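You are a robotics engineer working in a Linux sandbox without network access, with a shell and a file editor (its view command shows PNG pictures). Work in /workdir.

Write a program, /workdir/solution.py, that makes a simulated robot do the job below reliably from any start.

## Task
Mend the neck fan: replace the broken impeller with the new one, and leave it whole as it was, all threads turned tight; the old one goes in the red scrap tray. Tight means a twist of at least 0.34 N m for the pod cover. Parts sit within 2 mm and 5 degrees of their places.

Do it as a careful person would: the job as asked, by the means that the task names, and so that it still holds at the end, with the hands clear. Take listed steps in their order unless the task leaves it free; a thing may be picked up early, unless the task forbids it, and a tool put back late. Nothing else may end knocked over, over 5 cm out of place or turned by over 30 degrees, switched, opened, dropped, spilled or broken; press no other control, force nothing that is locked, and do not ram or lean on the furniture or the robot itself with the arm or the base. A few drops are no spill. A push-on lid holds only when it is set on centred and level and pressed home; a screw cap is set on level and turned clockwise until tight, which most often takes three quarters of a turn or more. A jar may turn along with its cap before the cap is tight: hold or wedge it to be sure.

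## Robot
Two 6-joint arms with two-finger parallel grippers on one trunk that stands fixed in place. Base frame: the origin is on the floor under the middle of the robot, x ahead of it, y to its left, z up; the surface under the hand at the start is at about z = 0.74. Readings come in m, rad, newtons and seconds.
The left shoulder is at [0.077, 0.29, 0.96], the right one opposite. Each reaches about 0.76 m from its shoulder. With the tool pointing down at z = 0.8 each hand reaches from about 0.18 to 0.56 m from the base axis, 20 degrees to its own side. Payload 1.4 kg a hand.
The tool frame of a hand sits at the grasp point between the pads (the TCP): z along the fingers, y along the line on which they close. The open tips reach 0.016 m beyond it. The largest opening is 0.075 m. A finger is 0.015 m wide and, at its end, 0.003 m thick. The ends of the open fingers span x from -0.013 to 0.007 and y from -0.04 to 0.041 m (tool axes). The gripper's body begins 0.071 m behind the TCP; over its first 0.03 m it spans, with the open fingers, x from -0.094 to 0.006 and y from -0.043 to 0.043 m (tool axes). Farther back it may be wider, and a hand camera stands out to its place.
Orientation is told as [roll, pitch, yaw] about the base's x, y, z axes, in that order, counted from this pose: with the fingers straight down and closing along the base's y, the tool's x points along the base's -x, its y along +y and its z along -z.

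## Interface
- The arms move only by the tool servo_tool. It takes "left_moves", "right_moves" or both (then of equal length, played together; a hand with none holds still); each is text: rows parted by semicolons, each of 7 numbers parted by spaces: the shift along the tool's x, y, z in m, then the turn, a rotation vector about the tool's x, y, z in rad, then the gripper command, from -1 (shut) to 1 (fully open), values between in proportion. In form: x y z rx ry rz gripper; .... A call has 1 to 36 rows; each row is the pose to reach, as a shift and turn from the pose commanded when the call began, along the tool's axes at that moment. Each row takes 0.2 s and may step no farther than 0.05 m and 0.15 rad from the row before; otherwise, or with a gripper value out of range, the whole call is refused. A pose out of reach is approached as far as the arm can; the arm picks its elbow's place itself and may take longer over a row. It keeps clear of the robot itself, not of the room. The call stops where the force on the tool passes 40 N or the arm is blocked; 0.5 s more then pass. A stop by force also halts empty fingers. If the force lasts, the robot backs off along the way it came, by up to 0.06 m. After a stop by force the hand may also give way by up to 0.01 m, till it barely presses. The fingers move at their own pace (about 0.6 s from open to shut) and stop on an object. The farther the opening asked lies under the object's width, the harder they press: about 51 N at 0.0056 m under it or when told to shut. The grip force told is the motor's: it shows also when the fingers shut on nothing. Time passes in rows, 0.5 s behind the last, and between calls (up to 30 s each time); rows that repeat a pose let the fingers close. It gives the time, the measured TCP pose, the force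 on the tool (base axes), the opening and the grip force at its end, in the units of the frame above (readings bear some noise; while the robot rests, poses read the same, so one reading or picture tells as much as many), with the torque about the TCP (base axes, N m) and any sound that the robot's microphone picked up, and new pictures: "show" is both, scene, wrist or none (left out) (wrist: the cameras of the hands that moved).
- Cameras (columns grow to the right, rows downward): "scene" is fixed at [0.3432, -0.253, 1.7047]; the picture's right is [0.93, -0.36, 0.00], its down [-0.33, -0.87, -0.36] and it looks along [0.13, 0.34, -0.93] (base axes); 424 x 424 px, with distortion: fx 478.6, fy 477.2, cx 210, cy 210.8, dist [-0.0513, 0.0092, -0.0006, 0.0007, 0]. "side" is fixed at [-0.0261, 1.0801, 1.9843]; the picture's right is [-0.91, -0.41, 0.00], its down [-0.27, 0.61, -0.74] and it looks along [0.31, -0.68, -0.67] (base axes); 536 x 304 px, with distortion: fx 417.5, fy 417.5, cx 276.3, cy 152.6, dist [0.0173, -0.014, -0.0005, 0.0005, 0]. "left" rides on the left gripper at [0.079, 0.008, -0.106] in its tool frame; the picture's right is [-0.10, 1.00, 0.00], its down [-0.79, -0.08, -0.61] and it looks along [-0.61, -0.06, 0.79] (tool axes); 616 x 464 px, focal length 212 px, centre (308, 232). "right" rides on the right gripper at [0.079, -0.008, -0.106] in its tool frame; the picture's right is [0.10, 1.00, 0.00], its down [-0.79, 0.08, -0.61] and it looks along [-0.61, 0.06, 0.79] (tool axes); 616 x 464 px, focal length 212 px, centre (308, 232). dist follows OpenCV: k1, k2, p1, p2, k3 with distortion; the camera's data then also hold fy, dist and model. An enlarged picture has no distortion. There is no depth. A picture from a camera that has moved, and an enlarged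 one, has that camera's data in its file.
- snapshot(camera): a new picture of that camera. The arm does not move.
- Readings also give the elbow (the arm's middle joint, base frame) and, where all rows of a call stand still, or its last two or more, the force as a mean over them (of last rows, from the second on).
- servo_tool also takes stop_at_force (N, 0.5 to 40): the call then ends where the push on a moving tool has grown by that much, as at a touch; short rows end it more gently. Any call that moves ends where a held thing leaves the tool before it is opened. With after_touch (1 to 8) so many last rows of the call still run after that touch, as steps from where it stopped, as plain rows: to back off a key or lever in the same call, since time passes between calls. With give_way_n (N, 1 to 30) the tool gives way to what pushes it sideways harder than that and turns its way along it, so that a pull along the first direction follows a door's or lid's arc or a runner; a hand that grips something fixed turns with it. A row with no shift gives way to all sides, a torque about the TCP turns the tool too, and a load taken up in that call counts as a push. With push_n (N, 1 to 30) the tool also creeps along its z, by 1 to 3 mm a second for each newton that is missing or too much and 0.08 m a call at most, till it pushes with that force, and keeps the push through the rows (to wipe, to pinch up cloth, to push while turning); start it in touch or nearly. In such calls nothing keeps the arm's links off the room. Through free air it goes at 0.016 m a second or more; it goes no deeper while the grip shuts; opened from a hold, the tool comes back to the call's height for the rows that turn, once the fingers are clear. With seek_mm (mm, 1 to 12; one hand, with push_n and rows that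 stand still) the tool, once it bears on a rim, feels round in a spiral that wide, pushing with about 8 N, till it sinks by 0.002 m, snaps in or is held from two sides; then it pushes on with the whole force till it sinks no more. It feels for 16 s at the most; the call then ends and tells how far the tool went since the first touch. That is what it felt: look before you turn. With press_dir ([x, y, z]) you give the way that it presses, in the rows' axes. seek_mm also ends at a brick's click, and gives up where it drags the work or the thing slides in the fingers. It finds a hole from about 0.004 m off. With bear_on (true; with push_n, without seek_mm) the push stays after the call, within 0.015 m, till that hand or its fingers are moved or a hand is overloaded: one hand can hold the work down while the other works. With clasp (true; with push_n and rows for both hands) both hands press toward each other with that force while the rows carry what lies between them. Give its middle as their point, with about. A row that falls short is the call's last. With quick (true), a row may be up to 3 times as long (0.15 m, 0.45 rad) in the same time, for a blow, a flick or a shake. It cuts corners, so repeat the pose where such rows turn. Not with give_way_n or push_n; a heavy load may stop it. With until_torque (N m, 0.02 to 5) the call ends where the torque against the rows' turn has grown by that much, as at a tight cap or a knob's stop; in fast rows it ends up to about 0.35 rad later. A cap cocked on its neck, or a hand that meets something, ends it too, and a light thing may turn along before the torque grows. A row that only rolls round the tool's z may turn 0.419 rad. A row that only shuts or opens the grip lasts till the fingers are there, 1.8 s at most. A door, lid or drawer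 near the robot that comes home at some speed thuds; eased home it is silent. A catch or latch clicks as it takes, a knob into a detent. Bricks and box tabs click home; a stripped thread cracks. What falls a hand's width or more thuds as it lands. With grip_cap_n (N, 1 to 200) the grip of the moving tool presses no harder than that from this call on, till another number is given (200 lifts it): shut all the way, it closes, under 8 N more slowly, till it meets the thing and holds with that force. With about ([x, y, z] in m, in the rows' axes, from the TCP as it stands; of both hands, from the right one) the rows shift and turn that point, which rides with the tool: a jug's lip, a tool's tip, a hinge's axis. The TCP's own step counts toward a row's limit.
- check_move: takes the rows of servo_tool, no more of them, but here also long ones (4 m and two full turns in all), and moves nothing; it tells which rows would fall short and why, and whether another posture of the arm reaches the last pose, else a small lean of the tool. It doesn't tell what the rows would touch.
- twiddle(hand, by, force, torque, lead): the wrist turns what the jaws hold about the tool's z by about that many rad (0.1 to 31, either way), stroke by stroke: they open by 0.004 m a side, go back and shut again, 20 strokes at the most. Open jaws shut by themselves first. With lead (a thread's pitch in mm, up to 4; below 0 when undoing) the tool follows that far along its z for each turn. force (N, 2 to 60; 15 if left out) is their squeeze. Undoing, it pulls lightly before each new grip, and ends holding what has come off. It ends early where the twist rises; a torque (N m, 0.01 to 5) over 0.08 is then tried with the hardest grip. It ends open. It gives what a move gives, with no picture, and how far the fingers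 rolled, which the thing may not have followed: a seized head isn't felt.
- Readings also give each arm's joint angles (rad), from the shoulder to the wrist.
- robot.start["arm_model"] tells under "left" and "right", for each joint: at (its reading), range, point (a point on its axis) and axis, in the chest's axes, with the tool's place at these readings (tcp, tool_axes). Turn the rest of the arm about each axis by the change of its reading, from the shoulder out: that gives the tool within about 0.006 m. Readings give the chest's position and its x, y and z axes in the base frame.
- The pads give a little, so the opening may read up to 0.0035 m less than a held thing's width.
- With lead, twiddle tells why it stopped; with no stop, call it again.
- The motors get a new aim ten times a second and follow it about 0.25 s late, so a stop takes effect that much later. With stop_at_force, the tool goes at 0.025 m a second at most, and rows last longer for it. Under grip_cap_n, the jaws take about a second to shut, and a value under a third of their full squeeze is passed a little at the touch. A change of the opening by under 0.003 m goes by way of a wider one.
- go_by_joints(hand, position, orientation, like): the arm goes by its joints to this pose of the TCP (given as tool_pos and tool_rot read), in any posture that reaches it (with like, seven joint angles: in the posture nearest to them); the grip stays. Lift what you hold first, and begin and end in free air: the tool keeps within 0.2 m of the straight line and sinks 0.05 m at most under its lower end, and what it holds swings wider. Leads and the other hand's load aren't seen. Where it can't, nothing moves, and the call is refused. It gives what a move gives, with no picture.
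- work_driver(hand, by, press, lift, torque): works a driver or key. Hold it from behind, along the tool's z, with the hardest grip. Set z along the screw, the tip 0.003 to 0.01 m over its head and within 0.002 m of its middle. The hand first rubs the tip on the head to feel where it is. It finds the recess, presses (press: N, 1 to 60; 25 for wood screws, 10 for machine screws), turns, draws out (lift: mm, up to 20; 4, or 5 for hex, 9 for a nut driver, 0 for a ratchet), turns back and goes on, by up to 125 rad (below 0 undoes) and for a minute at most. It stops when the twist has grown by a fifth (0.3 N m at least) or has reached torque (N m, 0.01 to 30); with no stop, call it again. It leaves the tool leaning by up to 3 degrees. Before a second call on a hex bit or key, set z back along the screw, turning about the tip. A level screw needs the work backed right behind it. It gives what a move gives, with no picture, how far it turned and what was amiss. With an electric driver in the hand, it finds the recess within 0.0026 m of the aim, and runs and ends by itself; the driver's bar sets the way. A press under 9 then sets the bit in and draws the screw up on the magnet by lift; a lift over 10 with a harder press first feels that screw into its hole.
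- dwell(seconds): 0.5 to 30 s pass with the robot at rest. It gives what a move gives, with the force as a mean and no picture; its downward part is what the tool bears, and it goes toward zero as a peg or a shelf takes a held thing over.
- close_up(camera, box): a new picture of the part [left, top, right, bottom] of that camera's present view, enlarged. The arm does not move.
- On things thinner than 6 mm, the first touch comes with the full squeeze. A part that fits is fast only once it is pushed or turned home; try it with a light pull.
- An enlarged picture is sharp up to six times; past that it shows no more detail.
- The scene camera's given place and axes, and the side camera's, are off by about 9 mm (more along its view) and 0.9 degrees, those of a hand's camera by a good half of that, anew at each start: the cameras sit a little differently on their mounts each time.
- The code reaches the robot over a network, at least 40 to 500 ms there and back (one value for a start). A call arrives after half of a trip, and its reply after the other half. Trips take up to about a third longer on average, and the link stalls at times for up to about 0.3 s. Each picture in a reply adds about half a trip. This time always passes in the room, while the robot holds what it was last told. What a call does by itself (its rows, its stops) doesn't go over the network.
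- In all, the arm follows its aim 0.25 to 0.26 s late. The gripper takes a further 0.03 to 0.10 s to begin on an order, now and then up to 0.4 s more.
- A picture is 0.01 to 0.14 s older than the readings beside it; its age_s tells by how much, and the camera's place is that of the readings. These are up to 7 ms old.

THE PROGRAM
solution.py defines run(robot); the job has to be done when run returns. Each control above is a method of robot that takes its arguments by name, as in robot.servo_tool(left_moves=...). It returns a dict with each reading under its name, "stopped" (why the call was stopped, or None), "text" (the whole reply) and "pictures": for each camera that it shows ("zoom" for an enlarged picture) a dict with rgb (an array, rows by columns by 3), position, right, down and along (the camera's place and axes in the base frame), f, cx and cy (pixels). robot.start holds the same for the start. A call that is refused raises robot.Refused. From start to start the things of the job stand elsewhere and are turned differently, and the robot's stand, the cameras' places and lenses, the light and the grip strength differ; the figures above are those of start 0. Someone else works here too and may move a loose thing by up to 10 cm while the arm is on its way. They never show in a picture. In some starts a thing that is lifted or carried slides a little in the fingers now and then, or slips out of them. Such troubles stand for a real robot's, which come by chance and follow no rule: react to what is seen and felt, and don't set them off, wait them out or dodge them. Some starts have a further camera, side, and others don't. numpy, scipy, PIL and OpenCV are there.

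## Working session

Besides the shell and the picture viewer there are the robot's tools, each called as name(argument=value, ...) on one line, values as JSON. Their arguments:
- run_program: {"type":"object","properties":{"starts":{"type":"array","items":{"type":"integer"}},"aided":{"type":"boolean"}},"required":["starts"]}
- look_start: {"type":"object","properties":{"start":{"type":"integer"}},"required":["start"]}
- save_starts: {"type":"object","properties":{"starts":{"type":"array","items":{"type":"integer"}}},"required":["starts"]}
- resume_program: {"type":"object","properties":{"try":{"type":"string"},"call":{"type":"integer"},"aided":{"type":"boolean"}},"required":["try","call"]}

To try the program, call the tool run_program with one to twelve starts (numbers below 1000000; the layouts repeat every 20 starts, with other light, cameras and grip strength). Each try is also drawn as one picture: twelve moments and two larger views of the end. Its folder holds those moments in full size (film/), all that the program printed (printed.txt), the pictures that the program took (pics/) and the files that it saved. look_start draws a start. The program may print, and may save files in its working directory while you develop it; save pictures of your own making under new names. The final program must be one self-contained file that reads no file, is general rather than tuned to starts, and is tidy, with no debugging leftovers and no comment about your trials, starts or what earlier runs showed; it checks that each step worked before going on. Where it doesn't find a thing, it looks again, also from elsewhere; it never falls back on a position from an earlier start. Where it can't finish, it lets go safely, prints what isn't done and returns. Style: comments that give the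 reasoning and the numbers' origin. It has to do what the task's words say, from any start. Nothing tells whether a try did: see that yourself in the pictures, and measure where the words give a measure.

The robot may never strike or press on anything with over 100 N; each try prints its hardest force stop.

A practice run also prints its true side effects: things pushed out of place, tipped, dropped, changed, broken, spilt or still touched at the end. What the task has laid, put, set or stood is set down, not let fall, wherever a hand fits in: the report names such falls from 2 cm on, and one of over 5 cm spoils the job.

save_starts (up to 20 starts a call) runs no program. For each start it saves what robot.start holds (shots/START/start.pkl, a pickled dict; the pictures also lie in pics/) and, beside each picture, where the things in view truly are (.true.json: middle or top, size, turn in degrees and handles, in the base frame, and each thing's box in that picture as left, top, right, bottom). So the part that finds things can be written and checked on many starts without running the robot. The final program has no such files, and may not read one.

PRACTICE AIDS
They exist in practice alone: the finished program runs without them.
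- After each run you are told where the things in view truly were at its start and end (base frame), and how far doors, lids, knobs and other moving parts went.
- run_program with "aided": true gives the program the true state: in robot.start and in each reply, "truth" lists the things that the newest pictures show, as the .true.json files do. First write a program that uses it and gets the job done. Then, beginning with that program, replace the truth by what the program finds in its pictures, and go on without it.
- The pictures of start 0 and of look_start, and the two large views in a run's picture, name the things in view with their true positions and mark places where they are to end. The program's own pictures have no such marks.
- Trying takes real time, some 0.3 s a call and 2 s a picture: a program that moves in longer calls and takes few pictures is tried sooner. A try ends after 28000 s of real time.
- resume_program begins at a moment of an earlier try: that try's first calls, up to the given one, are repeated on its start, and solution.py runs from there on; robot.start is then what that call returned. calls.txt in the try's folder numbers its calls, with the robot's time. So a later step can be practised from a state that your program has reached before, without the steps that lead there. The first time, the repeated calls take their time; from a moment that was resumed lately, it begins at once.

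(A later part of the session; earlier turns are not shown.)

```bash
cd /workdir; sed -n 275,425p src/40_job.py
```

```text
    def locate(self, arm, part, place):
        """The place of a part that stands upright near this one, or None."""
        view = arm.look(place + part.height / 2 * UP, part.radius + 0.014)
        fit = fit_thing(view, part.marks, shift(*place), STANDING, span=12 * MM)
        note("locate", part.name, fit.place[:3, 3] / MM, fit.hits, round(fit.share, 2), tint(view, fit.pose), draw=(view, fit))
        if fit.share < GOOD or fit.hits[0] < 0.4 * fit.edges[0].shown or sum(fit.hits) < 40:
            return None
        if part in (self.old, self.new) and (tint(view, fit.pose) > TAN) != (part is self.old):
            return None
        return fit.place[:3, 3]

    def check_grasp(self, arm, view, margin):
        """Measures how the held part lies in the fingers, and hides it from later fits in this view.

        The new fit replaces the old one if it finds so many times more of the outline."""
        part, guess = arm.held, arm.tool @ arm.grasp
        kept = fit_thing(view, part.marks, guess, UNMOVED, span=0)
        fit = max((fit_thing(view, part.marks, guess @ nudge([0, tilt, 0, 0, 0, 0]), SLID, (0, 2), 7 * MM)
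                   for tilt in (0, -2.5 * DEG, 2.5 * DEG)), key=lambda fit: sum(fit.hits))
        note("grasp", part.name, gap(guess, fit.place)[1] / DEG, gap(guess, fit.place)[3:] / MM, sum(kept.hits), sum(fit.hits), round(fit.share, 2), draw=(view, fit))
        if fit.share > GOOD and sum(fit.hits) > margin * sum(kept.hits):
            arm.grasp = inv(arm.tool) @ fit.place
        view.hide(part.solid(arm.tool @ arm.grasp))
        view.gradients.clear()
        return fit.share > GOOD

    def look_at_hand(self, arm):
        """Measures the grasp anew; this is exact only where nothing with edges lies close behind the part."""
        view = arm.look(apply(arm.tool @ arm.grasp, arm.held.height / 2 * UP), arm.held.radius + 0.014)
        return self.check_grasp(arm, view, 0.9)

    def see_pod(self, arm):
        """Measures the open pod, and in the same picture the part in the hand."""
        view = arm.look(self.pod + 0.009 * UP, 0.048)
        if arm.held:
            self.check_grasp(arm, view, 1.35)
        fit = max((fit_thing(view, marks, shift(*self.pod), STANDING) for marks in (pod_marks, shaded_pod_marks)),
                  key=lambda fit: sum(fit.hits))
        note("pod", fit.place[:3, 3] / MM, fit.x[:2] / DEG, fit.hits, round(fit.share, 2), draw=(view, fit))
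        if fit.share < GOOD or sum(fit.hits) < 30:
            raise Trouble("the pod could not be made out")
        self.pod = fit.place[:3, 3]
        return view

    def over_pod(self, arm):
        """How high the held part's underside is in the pod's axes."""
        return (arm.tool @ arm.grasp)[2, 3] - self.pod[2]

    def height_on_shaft(self, arm, part, marks):
        """How far over its seat a part stands on the shaft, or None where it is not seen there."""
        view = self.see_pod(arm)
        fit = fit_thing(view, marks, shift(*(self.pod + part.seat * UP)), ON_SHAFT, (0, 2), 6 * MM)
        note("seat", part.name, fit.x[3:] / MM, tilt_of(fit.place) / DEG, fit.share, draw=(view, fit))
        return fit.x[5] if fit.share > 0.4 and norm(fit.x[3:5]) < 2.5 * MM else None

    # ------------------------------------------------------------ handling

    def hover(self, arm, goal, wanted, tolerance):
        """Brings the hand to the pose that wanted() measures, and returns the aim that brings it there.

        Every move ends about 0.5 mm off at random, so the aim is a mean over several approaches."""
        arm.trust = 0
        for count in range(1, 9):
            arm.settle(goal)
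            measured = wanted()
            if measured is None:
                return None
            change, miss = gap(goal, measured), (measured - arm.tool)[:3, 3]
            goal = goal @ nudge(change / (min(count, 3) if norm(change[3:]) < 1.5 * MM else 1))
            note("hover", miss / MM)
            if count > 1 and norm(miss[:2]) < tolerance * (1 + 0.1 * count) and abs(miss[2]) < 1.5 * MM:
                break
        return goal

    def sink(self, arm, goal, depth, step=3 * MM):
        """Goes straight down from a hover. The first joint eases back into its play, so it passes no jitter on."""
        arm.move(line(goal, arm.aside(-0.7 * MM) @ raised(goal, -depth), step), free=False)

    def measure(self, arm, part):
        """Updates where a part is. False: it is no longer there."""
        if part.fitted and part is not self.cover:
            self.see_pod(arm)
            part.place = self.pod + part.seat * UP
            return True
        place = self.locate(arm, part, part.place)
        if place is not None:
            part.place = place
        return place is not None

    def close_on(self, arm, part, yaw):
        """Shuts the fingers; they hold the part if they stop at its width."""
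        arm.shut(part.force)
        note("shut", arm.width, arm=arm)
        if abs(arm.width - 2 * part.radius) > 4 * MM:
            arm.open(part.opening)
            return False
        arm.held, arm.grasp = part, inv(arm.tool) @ upright(*part.place, yaw)
        arm.grasp[1, 3] = 0  # the fingers centre it
        return True

    def grip(self, part, arm, yaw, lean):
        """Lowers the open fingers round a part and shuts them. False: it is not there."""
        def wanted():
            return raised(part.tool(part.place, yaw, lean), above) if self.measure(arm, part) else None

        above = part.depth + 4 * MM
        arm.grip = 2 * part.opening / OPENING - 1
        self.use(arm).travel(raised(part.tool(part.place, yaw, lean), above + 0.012), TRAVEL)
        goal = wanted()
        for _ in range(4):
            if goal is not None:
                goal = self.hover(arm, goal, wanted, 0.8 * MM if part is self.knob else 1.2 * MM)
            if goal is None:
                return False
            self.sink(arm, goal, above)
            seen = wanted()
            miss = np.inf if seen is None else np.abs((raised(arm.tool, above) - seen)[:3, 3]).max()
            note("round", seen is not None and (raised(arm.tool, above) - seen)[:3, 3] / MM)
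            if miss < 2.2 * MM and self.close_on(arm, part, yaw):
                return True
            arm.go(goal, 5 * MM)
        raise Trouble("the %s could not be gripped" % part.name)

    def holding(self, arm, place, yaw):
        """The tool pose that stands the held part upright at this place."""
        return upright(*place, yaw) @ inv(arm.grasp)

    def carry(self, arm, place, yaw):
        """Carries the held part to a place, slowly and just clear of what is on the way: a slip is then a short fall."""
        heights = ndimage.maximum_filter(self.relief(arm.held), 2 * int((arm.held.radius + 0.02) / CELL) + 1)
        start, goal = arm.tool @ arm.grasp, upright(*place, yaw)
        way = [start] + line(start, goal, 0.015)
        floors = np.maximum(heights[cells_at(np.array(way)[:, :3, 3])], TRAY_RIM) + 7 * MM
        floors = np.maximum(ndimage.maximum_filter1d(floors, 3), min(start[2, 3], place[2]))
        way = [raised(stand, floor - stand[2, 3]) for stand, floor in zip(way, floors)]
        way = line(start, way[0], 0.01) + way + [way[-1]] + line(way[-1], goal, 0.01)
        note("carry", floors / MM)
        arm.move([stand @ inv(arm.grasp) for stand in way])
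        if norm(gap(arm.tool @ arm.grasp, goal)[3:]) > 8 * MM:
            raise Trouble("the %s is held up on its way" % arm.held.name)

    def look_under(self, arm, place):
        """Carries the held part over a place, and takes a wide view of what lies there."""
        self.carry(arm, np.r_[place[:2], TRAY_RIM + 0.012], arm.heading(place))
        view = arm.look()
        view.hide(arm.held.solid(arm.tool @ arm.grasp))
        return view

    def set_down(self, arm, place):
        """Stands the held part, which is over this place, on the level ground there and takes the hand away."""
        part, yaw = arm.held, arm.heading(place)
```

```bash
cd /workdir; cat src/10_math.py src/20_view.py
```

```text
import cv2
import numpy as np
from scipy import ndimage
from scipy.spatial.transform import Rotation

MM = 0.001
DEG = np.pi / 180
UP = np.array([0.0, 0.0, 1.0])
FINGERS_DOWN = np.diag([-1.0, 1.0, -1.0])  # the tool's axes at roll = pitch = yaw = 0
inv = np.linalg.inv
norm = np.linalg.norm


# ---------------------------------------------------------------- poses (4 x 4 matrices)

def turn(vector):
    return cv2.Rodrigues(np.asarray(vector, float).reshape(3, 1))[0]


def turn_vector(rotation):
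    return Rotation.from_matrix(rotation).as_rotvec()


def pose(rotation=None, place=None):
    result = np.eye(4)
    if rotation is not None:
        result[:3, :3] = rotation
    if place is not None:
        result[:3, 3] = place
    return result


def shift(x, y, z):
    return pose(place=(x, y, z))


def upright(x, y, z, yaw=0.0):
    return pose(turn((0, 0, yaw)), (x, y, z))


def nudge(step):
    """The pose that six numbers stand for: a rotation vector, then a shift."""
    return pose(turn(step[:3]), step[3:6])


def gap(start, end):
    """The nudge that leads from one pose to another, in the first one's axes."""
    between = inv(start) @ end
    return np.r_[turn_vector(between[:3, :3]), between[:3, 3]]


def apply(matrix, points):
    return np.asarray(points, float) @ matrix[:3, :3].T + matrix[:3, 3]


def tilt_of(matrix):
    return float(np.arccos(np.clip(matrix[2, 2], -1, 1)))


def yaw_of(matrix):
    return float(np.arctan2(matrix[1, 0] - matrix[0, 1], matrix[0, 0] + matrix[1, 1]))


def wrap(angle):
    return (angle + np.pi) % (2 * np.pi) - np.pi


def line(start, end, step=0.03, swing=0.12):
    """Poses along the straight way from start (left out) to end."""
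    way = gap(start, end)
    count = int(max(1, np.ceil(norm(way[3:]) / step), np.ceil(norm(way[:3]) / swing)))
    return [start @ nudge(way * k / count) for k in range(1, count + 1)]


class Trouble(Exception):
    """A step that could not be done."""



class Slipped(Trouble):
    """The part in a hand has left it."""

    def __init__(self, arm):
        super().__init__("the %s slipped out of the fingers" % arm.held.name)
        self.arm, self.part = arm, arm.held
        self.part.place = (arm.tool @ arm.grasp)[:3, 3]
        arm.held = None

# ---------------------------------------------------------------- pictures and outline fitting

class View:
    """A picture with its lens, and with colours measured against the grey bench."""

    def __init__(self, data, white=None):
        self.rgb = np.asarray(data["rgb"], np.float32)
        self.size = np.array(self.rgb.shape[1::-1])
        self.focal = np.array([data["f"], data.get("fy", data["f"])])
        self.centre = np.array([data["cx"], data["cy"]]) - 0.5  # pixel k's middle is at k + 0.5
        self.dist = np.asarray(data.get("dist", np.zeros(5)), float)
        left, _, right = np.linalg.svd(np.c_[data["right"], data["down"], data["along"]])
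        self.camera = pose(left @ right, data["position"])
        self.hidden = np.zeros(self.rgb.shape[:2], np.uint8)  # where the hand, or what it holds, is in the way
        self.gradients = {}
        self.balance(self.find_white() if white is None else white)

    def balance(self, white):
        self.white = white
        self.even = self.rgb / white  # the bench is about (1, 1, 1) here
        self.warm, self.grey, self.cool = (np.ascontiguousarray(self.even[..., k]) for k in range(3))
        self.red = np.log((self.warm + 0.03) / (self.grey + 0.03))
        self.yellow = np.log((self.grey + 0.03) / (self.cool + 0.03))
        self.plain = (np.abs(self.red) < 0.17) & (np.abs(self.yellow) < 0.17) & (self.grey > 0.35)
        self.scarlet = (self.red > 0.7) & (self.red > 0.55 + 2.5 * self.yellow) & (self.yellow > -0.1)
        self.brown = (self.red > 0.25) & (self.yellow > 0.03) & ~self.scarlet
        self.pink = (self.red > 0.17) & (self.yellow <= 0.03) & ~self.scarlet

    def find_white(self):
        """The commonest pale colour on the bench top before the robot, which is the bench's own."""
        x, y = np.mgrid[0.25:0.62:0.005, -0.3:0.3:0.005]
        pixels = self.pixels(apply(inv(self.camera), np.c_[x.ravel(), y.ravel(), np.full(x.size, BENCH)]))
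        columns, rows = np.int32(pixels[self.holds(pixels)]).T
        dots = self.rgb[rows, columns] + 1
        dots = dots[(dots.min(1) > 60) & (dots.max(1) < 250) & (dots.max(1) < 1.6 * dots.min(1))]
        if len(dots) < 50:
            return np.full(3, 160, np.float32)
        hue = np.log(dots[:, [0, 2]] / dots[:, [1]])
        counts, first, second = np.histogram2d(*hue.T, bins=50, range=[[-0.5, 0.5]] * 2)
        i, j = np.unravel_index(np.argmax(ndimage.gaussian_filter(counts, 1)), counts.shape)
        return np.median(dots[norm(hue - [first[i] + 0.01, second[j] + 0.01], axis=1) < 0.06], axis=0)

    def pixels(self, points):
        """Where points given in the camera's axes fall in the picture."""
        flat = points[..., :2] / np.maximum(points[..., 2:], 1e-3)
        if self.dist.any():
            k1, k2, p1, p2, k3 = self.dist
            x, y = flat[..., 0], flat[..., 1]
            r2 = np.minimum(x * x + y * y, 1.5)
            radial = 1 + r2 * (k1 + r2 * (k2 + r2 * k3))
            flat = np.stack([x * radial + 2 * p1 * x * y + p2 * (r2 + 2 * x * x),
                             y * radial + 2 * p2 * x * y + p1 * (r2 + 2 * y * y)], -1)
        return flat * self.focal + self.centre

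    def holds(self, pixels, margin=4):
        return ((pixels > margin) & (pixels < self.size - 1 - margin)).all(-1)

    def hide(self, points):
        """Marks the outline of a convex thing with these corners as hidden."""
        pixels = self.pixels(apply(inv(self.camera), points)).clip(-20000, 20000)
        hull = cv2.convexHull(np.int32(pixels.round()))
        cv2.fillConvexPoly(self.hidden, hull, 1)
        cv2.polylines(self.hidden, [hull], True, 1, 5)

    def directions(self, channel, blur):
        """The channel's gradient, scaled to about 1 on every clear edge, with a border of zeros."""
        key = (id(channel), round(blur, 1))
        if key not in self.gradients:
            smooth = cv2.GaussianBlur(np.log(channel + 0.1), (0, 0), blur)
            across, down = cv2.Sobel(smooth, -1, 1, 0), cv2.Sobel(smooth, -1, 0, 1)
            scale = (self.hidden == 0) / (np.hypot(across, down) + 0.25 / blur)
            self.gradients[key] = np.pad(across * scale, 1), np.pad(down * scale, 1)
        return self.gradients[key]


def sample(channel, pixels):
    return ndimage.map_coordinates(np.asarray(channel, np.float32), [pixels[..., 1], pixels[..., 0]],
                                   order=1, mode="nearest")


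class Curve:
    """Points on an outline of a model, each with the way along it and the way out of it."""

    def __init__(self, points, along, out):
        self.points, self.along, self.out = points, along, out

    def __add__(self, other):
        return Curve(np.r_[self.points, other.points], np.r_[self.along, other.along], np.r_[self.out, other.out])

    def __getitem__(self, keep):
        return Curve(self.points[keep], self.along[keep], self.out[keep])

    def project(self, view, to_camera):
        """Pixels of the points, and the outward normals in the picture."""
        at = view.pixels(apply(to_camera, self.points))
        along = view.pixels(apply(to_camera, self.points + 1e-4 * self.along)) - at
        out = view.pixels(apply(to_camera, self.points + 1e-4 * self.out)) - at
        normals = np.c_[along[:, 1], -along[:, 0]]
        normals *= (np.sign((normals * out).sum(1)) / (norm(normals, axis=1) + 1e-12))[:, None]
        return at, normals


def ring(radius, height, count, x=0.0, y=0.0):
    angles = np.arange(count) * 2 * np.pi / count
    out = np.c_[np.cos(angles), np.sin(angles), 0 * angles]
    return Curve(radius * out + [x, y, height], np.cross(UP, out), out)


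def stroke(start, end, out, count, spare=0.1):
    start, end = np.array(start, float), np.array(end, float)
    points = start + np.linspace(spare, 1 - spare, count)[:, None] * (end - start)
    return Curve(points, np.tile((end - start) / norm(end - start), (count, 1)), np.tile(np.array(out, float), (count, 1)))


class Edges:
    """For each point of a curve, the strongest step of a channel within reach (pixels) of it.

    sign is 1 where the channel grows outward, -1 where it falls, and 0 where it may do either."""

    def __init__(self, view, to_camera, curve, channel, sign, reach, blur=0.7):
        at, self.normals = curve.project(view, to_camera)
        self.view, self.points = view, curve.points
        steps = np.arange(-reach - 1.5, reach + 1.51, 0.25)
        profile = sample(channel, at[:, None] + steps[None, :, None] * self.normals[:, None])
        slope = 4 * ndimage.gaussian_filter1d(profile, 4 * blur, axis=1, order=1, mode="nearest")
        slope = slope * sign if sign else np.abs(slope)
        best = 6 + np.argmax(slope[:, 6:-6], axis=1)
        before, peak, after = (slope[np.arange(len(best)), best + k] for k in (-1, 0, 1))
        fine = np.clip((before - after) / (2 * (before - 2 * peak + after) - 1e-9), -1, 1)
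        self.found = at + (steps[best] + 0.25 * fine)[:, None] * self.normals
        seen = (apply(to_camera, self.points)[:, 2] > 0.02) & view.holds(at) & (sample(view.hidden, at) == 0)
        self.shown = int(seen.sum())
        self.strength = np.where(seen & view.holds(self.found) & (peak >= before) & (peak >= after), peak, 0)

    def beside(self, channel, distance):
        """The channel so many pixels outside (below 0: inside) of each edge."""
        return sample(channel, self.found + distance * self.normals)

    def keep(self, good):
        self.points, self.found, self.normals = self.points[good], self.found[good], self.normals[good]
        self.strength = self.strength[good]
        return self

    def misses(self, to_camera):
        return ((self.view.pixels(apply(to_camera, self.points)) - self.found) * self.normals).sum(1)


class Fit:
    """Moves a model until its outlines lie on the edges of a picture.

    place(x) is the model's pose in the camera for the unknowns x, which start at 0 and have the
    covariance given; find(pose, reach) gives lists of Edges. The reach shrinks step by step."""

    NOISE = 0.5  # pixels; single edges scatter by 0.15, but neighbours err alike

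    def __init__(self, place, covariance, find, reaches, start=None):
        prior = inv(covariance)
        x = np.zeros(len(prior)) if start is None else np.array(start, float)
        for reach in reaches:
            self.edges = find(place(x), reach)
            for _ in range(3):
                miss = self.misses(place(x))
                slope = np.array([(self.misses(place(x + d)) - miss) / 1e-6 for d in 1e-6 * np.eye(len(x))]).T
                weight = 1 / (1 + (miss / max(0.35, reach / 4)) ** 2) / max(self.NOISE, reach / 6) ** 2
                self.information = slope.T @ (slope * weight[:, None])
                x -= np.linalg.solve(self.information + prior, slope.T @ (weight * miss) + prior @ x)
        self.x, self.pose = x, place(x)
        self.covariance = inv(self.information + prior)
        self.hits = [int((np.abs(edges.misses(self.pose)) < 0.7).sum()) for edges in self.edges]
        self.share = sum(self.hits) / max(1, sum(edges.shown for edges in self.edges))

    def misses(self, to_camera):
        return np.concatenate([edges.misses(to_camera) for edges in self.edges])


def spread(*sigmas):
    return np.diag(np.square(sigmas))
```

```bash
cd /workdir; cat src/25_models.py src/27_plan.py
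```

```text
# ---------------------------------------------------------------- what things look like
# All sizes were measured by fitting these outlines to close-ups taken from several sides.

BENCH = 0.740
BOARD_TOP = 0.746
TRAY_FLOOR, TRAY_RIM, TRAY_SIZE = 0.744, 0.770, np.array([0.12, 0.10])
BOX_TOP = 0.816  # the fan boxes, the tallest things near the work
# The fan's axes: origin on the floor midway between the pods, x toward the bow of the neck band.
BOARD_X, BOARD_Y = (-0.0396, 0.1741), 0.1017
SCREW_INSET, SCREW_RADIUS = 0.00574, 0.0031
POD_Y, BOW_X, TAG_X = 0.062, 0.087, 0.078
# A pod's axes: origin in the middle of the shoulder on which its cover sits.
SHOULDER = 0.768
NECK_TOP, SHAFT_TOP = 3 * MM, 6 * MM
BAND_TOP, FAN_TOP = 0.778, 0.792
TIP = np.array([7, 0, 16]) * MM  # the fingertips' corner that is lowest when they lean outward, in the tool's axes
TAN = 0.25  # between the tints of the white impeller and of the tan one


def arc(eye, radius, height, least=-2, most=2, count=80):
    """The part of a level circle that faces the eye by so much (1: nearest, -1: farthest)."""
    curve = ring(radius, height, count)
    facing = curve.out[:, :2] @ eye[:2] / norm(eye[:2])
    return curve[(facing > least) & (facing < most)]


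def flanks(eye, radius, low, high, count):
    """The two lines at which the eye's rays graze an upright cylinder."""
    toward, aside = np.arctan2(eye[1], eye[0]), np.arccos(min(1, radius / norm(eye[:2])))
    outs = [np.array([np.cos(angle), np.sin(angle), 0]) for angle in (toward - aside, toward + aside)]
    first, second = (stroke(radius * out + low * UP, radius * out + high * UP, out, count) for out in outs)
    return first + second


# A thing's marks are its outlines as seen from an eye: (curve, channel, sign of the step outward).
# Faces that look up are lit better than walls are, which gives the signs on things of one colour.

def pod_marks(view, eye):
    return [(arc(eye, 25.1 * MM, NECK_TOP, -0.1), view.warm, 1),
            (arc(eye, 27.2 * MM, NECK_TOP, 0.3), view.warm, -1),
            (arc(eye, 27.2 * MM, 0, 0.5), view.warm, 1),
            (arc(eye, 30 * MM, 0, -0.4), view.warm, -1),
            (arc(eye, 30 * MM, -20.3 * MM, 0.35), view.cool, -1),
            (flanks(eye, 30 * MM, -12 * MM, 0, 8), view.cool, -1)]


def shaded_pod_marks(view, eye):
    """In the shadow of a cover held over it, the pod's level faces may be darker than its walls."""
    return [(curve, channel, sign if channel is view.cool else 0) for curve, channel, sign in pod_marks(view, eye)]


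def cover_marks(view, eye):
    return [(ring(7.5 * MM, 24.1 * MM, 40), view.grey, -1), (ring(22.9 * MM, 24 * MM, 100), view.grey, 1)]


def impeller_top_marks(view, eye):
    """The hand's shadow may make the top ring darker than what lies round it, so its rims have no sign."""
    return [(ring(17.5 * MM, 24 * MM, 70), view.grey, 0), (ring(20 * MM, 24 * MM, 60), view.grey, 0),
            (arc(eye, 20 * MM, 22.5 * MM, 0.3), view.grey, -1)]


def impeller_marks(view, eye):
    return impeller_top_marks(view, eye) + [(arc(eye, 20 * MM, 0, 0.3), view.grey, -1)]


def knob_marks(view, eye):
    # The far outline passes from the foot of the 1 mm chamfer to its top where the rays graze it.
    graze = -(eye[2] - 21 * MM) / norm(eye[:2])
    outline = (arc(eye, 6.5 * MM, 0, 0.1, count=60) + flanks(eye, 6.5 * MM, 0, 20 * MM, 14)
               + arc(eye, 6.5 * MM, 20 * MM, graze, 0, 60) + arc(eye, 5.5 * MM, 21 * MM, most=graze, count=60))
    return [(outline, view.warm, 1), (arc(eye, 5.5 * MM, 21 * MM, 0.3, count=50), view.warm, 0)]


def knob_top_marks(view, eye):
    """On the shaft, the impeller hides the lower half of the knob."""
    return [(curve[curve.points[:, 2] > 13 * MM], channel, sign) for curve, channel, sign in knob_marks(view, eye)]


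def sweep(view, marks, to_camera, axes, span, step):
    """Slides a thing along two of its axes: all the shifts tried, and how well its marks lie on edges at each."""
    steps = np.arange(-span, span + step / 2, step)
    shifts = np.zeros((len(steps) ** 2, 3))
    shifts[:, axes] = np.stack(np.meshgrid(steps, steps), -1).reshape(-1, 2)
    moves = np.float32(shifts @ to_camera[:3, :3].T)
    blur = max(0.7, round(0.5 * step * view.focal[0] / max(to_camera[2, 3], 0.05)))
    total, count = 0, 0
    for curve, channel, sign in marks(view, inv(to_camera)[:3, 3]):
        curve = curve[::2]
        normals = np.float32(curve.project(view, to_camera)[1])
        pixels = view.pixels(np.float32(apply(to_camera, curve.points)) + moves[:, None])
        columns, rows = np.int32(np.clip(pixels + 1.5, 0, view.size + 1)).transpose(2, 0, 1)
        across, down = (field[rows, columns] for field in view.directions(channel, blur))
        # An edge that runs another way counts against the mark, so mere texture scores nothing.
        agree = across * normals[:, 0] + down * normals[:, 1]
        agree = (sign * agree if sign else np.abs(agree)) - np.abs(across * normals[:, 1] - down * normals[:, 0])
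        total, count = total + agree.clip(-0.3, 1).sum(1), count + len(normals)
    return shifts, total / count


def fit_thing(view, marks, guess, doubt, axes=(0, 1), span=8 * MM):
    """Fits a thing's pose, from a guess that is good to span along two of its axes.

    Its rims lie so close together that one may pass for another, so the best six starts are all fitted."""
    to_camera = inv(view.camera) @ guess
    shifts, scores = sweep(view, marks, to_camera, axes, span, max(0.5 * MM, span / 20))

    def find(placed, reach):
        found = [Edges(view, placed, curve, channel, sign, reach, 1.0)
                 for curve, channel, sign in marks(view, inv(placed)[:3, 3])]
        return [edges.keep(edges.strength > 0.012) for edges in found]

    fits = []
    while len(fits) < 6 and scores.max() > -1:
        best = np.argmax(scores)
        fits.append(Fit(lambda x: to_camera @ nudge(x), doubt, find, (5, 4, 3, 2), start=np.r_[0, 0, 0, shifts[best]]))
        scores[norm(shifts - shifts[best], axis=1) < 1.3 * MM] = -1
    fit = max(fits, key=lambda fit: sum(fit.hits))
    fit.place = view.camera @ fit.pose
    return fit


def finger_outline(opening):
    """Both fingers' outline as the hand's camera sees it: outer edge, end, and the pad's far edge."""
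    curves = []
    for side in (1, -1):
        for start, end, out, count in (((7, 3.0, 15), (7, 7.5, -11.1), (0, 1, 0), 14),
                                       ((7, 0.6, 16.1), (7, 2.4, 16.1), (0, 0, 1), 4),
                                       ((6, 0, 16), (-5.1, 0, 16), (0, -1, 0), 8),
                                       ((-5.1, 0, 16), (-27.2, 0.4, -10), (0, -1, 0), 12)):
            start, end = ((np.array(point) * MM + [0, opening / 2, 0]) * [1, side, 1] for point in (start, end))
            curves.append(stroke(start, end, np.multiply(out, [1, side, 1]), count, 0.12))
    return sum(curves[1:], curves[0])


def hand_solids(opening):
    """The corners of convex solids that enclose the gripper, in the tool's axes."""
    def section(back, thick, z):
        return [(x * MM, opening / 2 + y * MM, z * MM) for x in (7, back) for y in (0, thick)]

    finger = [np.array(section(-5, 3, 16) + section(-28, 7.5, -11)),
              np.array(section(-28, 7.5, -11) + section(-80, 30, -66))]
    body = np.array([(x, y, z) for x in (7, -94) for y in (-48, 48) for z in (-64, -150)]) * MM
    return finger + [solid * [1, -1, 1] for solid in finger] + [body]


def hand_points(opening):
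    """Points all over the gripper and its camera, in the tool's axes."""
    edges = [np.linspace(solid[:4], solid[4:], 6) for solid in hand_solids(opening)[:4]]
    palm = np.mgrid[-94:7:5j, -48:48:5j, -64:-64:1j] * MM
    camera = np.mgrid[58:100:3j, -30:30:3j, -125:-88:2j] * MM
    return np.concatenate([edge.reshape(-1, 3) for edge in edges] + [box.reshape(3, -1).T for box in (palm, camera)])


def tint(view, to_camera):
    """How yellow an impeller's near wall is."""
    wall = np.concatenate([arc(inv(to_camera)[:3, 3], 20 * MM, z * MM, 0.3).points for z in (1, 12, 23)])
    return float(np.median(sample(view.yellow, view.pixels(apply(to_camera, wall)))))


def fit_mount(view, mount, opening):
    """The camera's true seat on the hand, from where the fingers stand in its picture."""
    outline = finger_outline(opening)
    light = view.even.max(2)
    shade = np.log(light + 0.06)

    def find(to_camera, reach):
        edges = Edges(view, to_camera, outline, shade if reach > 5 else light, 1, reach, 1.0)
        return [edges.keep((edges.strength > 0.04) & (edges.beside(light, -3) < 0.6))]

    return Fit(lambda x: nudge(x) @ inv(mount), spread(*[0.25 * DEG] * 3, *[6 * MM] * 3), find, (45, 30, 15, 8, 4, 2))


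def board_finder(view):
    """Finds the board's four edges and its corner screws."""
    corners = np.array([(BOARD_X[0], -BOARD_Y), (BOARD_X[0], BOARD_Y), (BOARD_X[1], BOARD_Y), (BOARD_X[1], -BOARD_Y)])
    outward = np.array([(-1, 0), (0, 1), (1, 0), (0, -1)], float)
    brown, bench = np.float32(view.brown), np.float32(view.plain)
    screws = [ring(SCREW_RADIUS, BOARD_TOP + 0.7 * MM, 12, *(corners[k] - SCREW_INSET * (outward[k] + outward[k - 1])))
              for k in range(4)]
    screws = sum(screws[1:], screws[0])

    def find(to_camera, reach):
        eye, result = inv(to_camera)[:2, 3], []
        for k in range(4):
            # Where the board's flank shows, its lower edge makes the outline.
            z = BENCH if (eye - corners[k]) @ outward[k] > 0 else BOARD_TOP
            side = stroke((*corners[k], z), (*corners[(k + 1) % 4], z), (*outward[k], 0), 50, 0.03)
            if reach > 4:
                edges = Edges(view, to_camera, side, bench - brown, 1, reach, 1.5)
            else:
                edges = Edges(view, to_camera, side, view.grey, 1, reach)
            result.append(edges.keep((edges.strength > (0.25 if reach > 4 else 0.035))
                                     & (edges.beside(brown, -4) > 0.5) & (edges.beside(bench, 3) > 0.5)))
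        if reach < 4:
            edges = Edges(view, to_camera, screws, view.grey, -1, 1.5, 0.5)
            result.append(edges.keep((edges.strength > 0.05) & (edges.beside(brown, 2) > 0.5)))
        return result

    return find


# ---------------------------------------------------------------- the bench seen from above

CELL = 3 * MM
GRID_X, GRID_Y = np.arange(0.15, 0.80, CELL), np.arange(-0.55, 0.55, CELL)
GRID = np.stack(np.meshgrid(GRID_X, GRID_Y, indexing="ij"), -1)


def on_level(height):
    return np.dstack([GRID, np.full(GRID.shape[:2], height)])


def cells_at(points):
    cells = np.round((points[:, :2] - GRID[0, 0]) / CELL).astype(int)
    return tuple(cells.clip(0, np.array(GRID.shape[:2]) - 1).T)


def from_above(view, channel, height):
    """A channel laid on the level plane at this height, and which cells the picture shows."""
    points = apply(inv(view.camera), on_level(height))
    pixels = view.pixels(points).astype(np.float32)
    shown = (points[..., 2] > 0.03) & view.holds(pixels, 1)

    def lay(picture):
        return cv2.remap(picture.astype(np.float32), pixels[..., 0], pixels[..., 1], cv2.INTER_LINEAR)

    shown &= lay(view.hidden) < 0.1
    return lay(channel) * shown, shown


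def match_plan(layers, template, size, yaws):
    """The place and yaw at which template(x, y), a weight for each layer, scores best; 1 is a full match."""
    steps = np.arange(-round(size / CELL), round(size / CELL) + 1) * CELL
    x, y = np.meshgrid(steps, steps, indexing="ij")
    best = (-1, None)
    for yaw in yaws:
        weights = np.float32(template(x * np.cos(yaw) + y * np.sin(yaw), y * np.cos(yaw) - x * np.sin(yaw)))
        score = sum(cv2.filter2D(np.float32(layer), -1, weight, borderType=cv2.BORDER_CONSTANT)
                    for layer, weight in zip(layers, weights)) / weights.max(0).clip(0).sum()
        if score.max() > best[0]:
            best = (float(score.max()), upright(*GRID[np.unravel_index(score.argmax(), score.shape)], 0, yaw))
    return best


def fan_outlines(x, y):
    """In the fan's axes: how far a point is outside the board, from the band's middle line, and from a pod's axis."""
    return (np.maximum(np.abs(x - np.mean(BOARD_X)) - np.ptp(BOARD_X) / 2, np.abs(y) - BOARD_Y),
            np.where(x > 0, np.abs(np.hypot(np.maximum(x - BOW_X, 0), y) - POD_Y), 1), np.hypot(x, np.abs(y) - POD_Y))


def search_board(view):
    """The brown board with the pink band and the two grey covers on it: (score, the fan's axes)."""
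    middle = np.mean(BOARD_X)

    def template(x, y):
        out, band, cover = fan_outlines(x + middle, y)
        bare = (out < 0) & (cover > 0.036) & (band > 0.02)
        around = (out > 0.003) & (out < 0.02)
        return [1.0 * bare - around - (band < 0.008), 1.0 * ((band < 0.012) & (cover > 0.03)) - bare - around,
                1.0 * (cover < 0.025) - bare]

    layers = [from_above(view, view.brown, BOARD_TOP)[0], from_above(view, view.pink, 0.775)[0],
              from_above(view, view.plain & (view.grey < 0.9), FAN_TOP)[0]]
    yaw = yaw_of(match_plan(layers, template, 0.18, np.arange(-180, 180, 12) * DEG)[1])
    score, place = match_plan(layers, template, 0.18, yaw + np.arange(-8, 9, 2) * DEG)
    return score, place @ shift(-middle, 0, 0)


def search_tray(view):
    """The red tray: (score, its axes). Its footprint is what is red at its rim's height and at its foot's."""
    (rim, rim_shown), (foot, foot_shown) = (from_above(view, view.scarlet, z) for z in (TRAY_RIM - MM, BENCH + 2 * MM))
    other = np.maximum(rim_shown - rim, foot_shown - foot)

    def template(x, y):
        out = np.maximum(np.abs(x) - TRAY_SIZE[0] / 2, np.abs(y) - TRAY_SIZE[1] / 2)
        return [1.0 * (out < 0) - ((out > 0.004) & (out < 0.02)), -1.0 * (out < -0.004)]

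    return match_plan([rim * foot, other], template, 0.11, np.arange(0, 180, 10) * DEG)


def holds_tan(view, tray):
    """Whether something tan, as large as half an impeller or more, is seen within the tray's rim."""
    inside = (np.abs(apply(inv(tray), on_level(0))[..., :2]) < TRAY_SIZE / 2 - 5 * MM).all(-1)
    area = from_above(view, view.yellow > TAN, TRAY_RIM - 5 * MM)[0][inside].sum() * CELL ** 2
    note("tan", area * 1e6)
    return area > 500 * MM ** 2


def bare_bench(view):
    """The pixels that show the empty bench: its colour, and no edge sharper than a shadow's."""
    smooth = cv2.GaussianBlur(np.log(view.grey + 0.05), (0, 0), 1)
    steep = np.hypot(cv2.Sobel(smooth, -1, 1, 0), cv2.Sobel(smooth, -1, 0, 1)) / 8 > 0.045
    return view.plain & ~ndimage.binary_closing(steep, iterations=3)


def likely_places(view, marks, heights):
    """Where in a wide view an upright thing with these marks may stand, best first; heights(x, y) is the ground's."""
    found = []
    for x in np.arange(0.24, 0.72, 0.06):
        for y in np.arange(-0.42, 0.43, 0.06):
            middle = np.array([x, y, heights(x, y)])
            to_camera = inv(view.camera) @ shift(*middle)
            if 0.08 < to_camera[2, 3] and norm(to_camera[:3, 3]) < 0.6 and view.holds(view.pixels(to_camera[:3, 3]), -20):
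                shifts, scores = sweep(view, marks, to_camera, (0, 1), 0.03, 1.2 * MM)
                found.append((scores.max(), middle + shifts[scores.argmax()]))
    return sorted(found, key=lambda entry: -entry[0])
```

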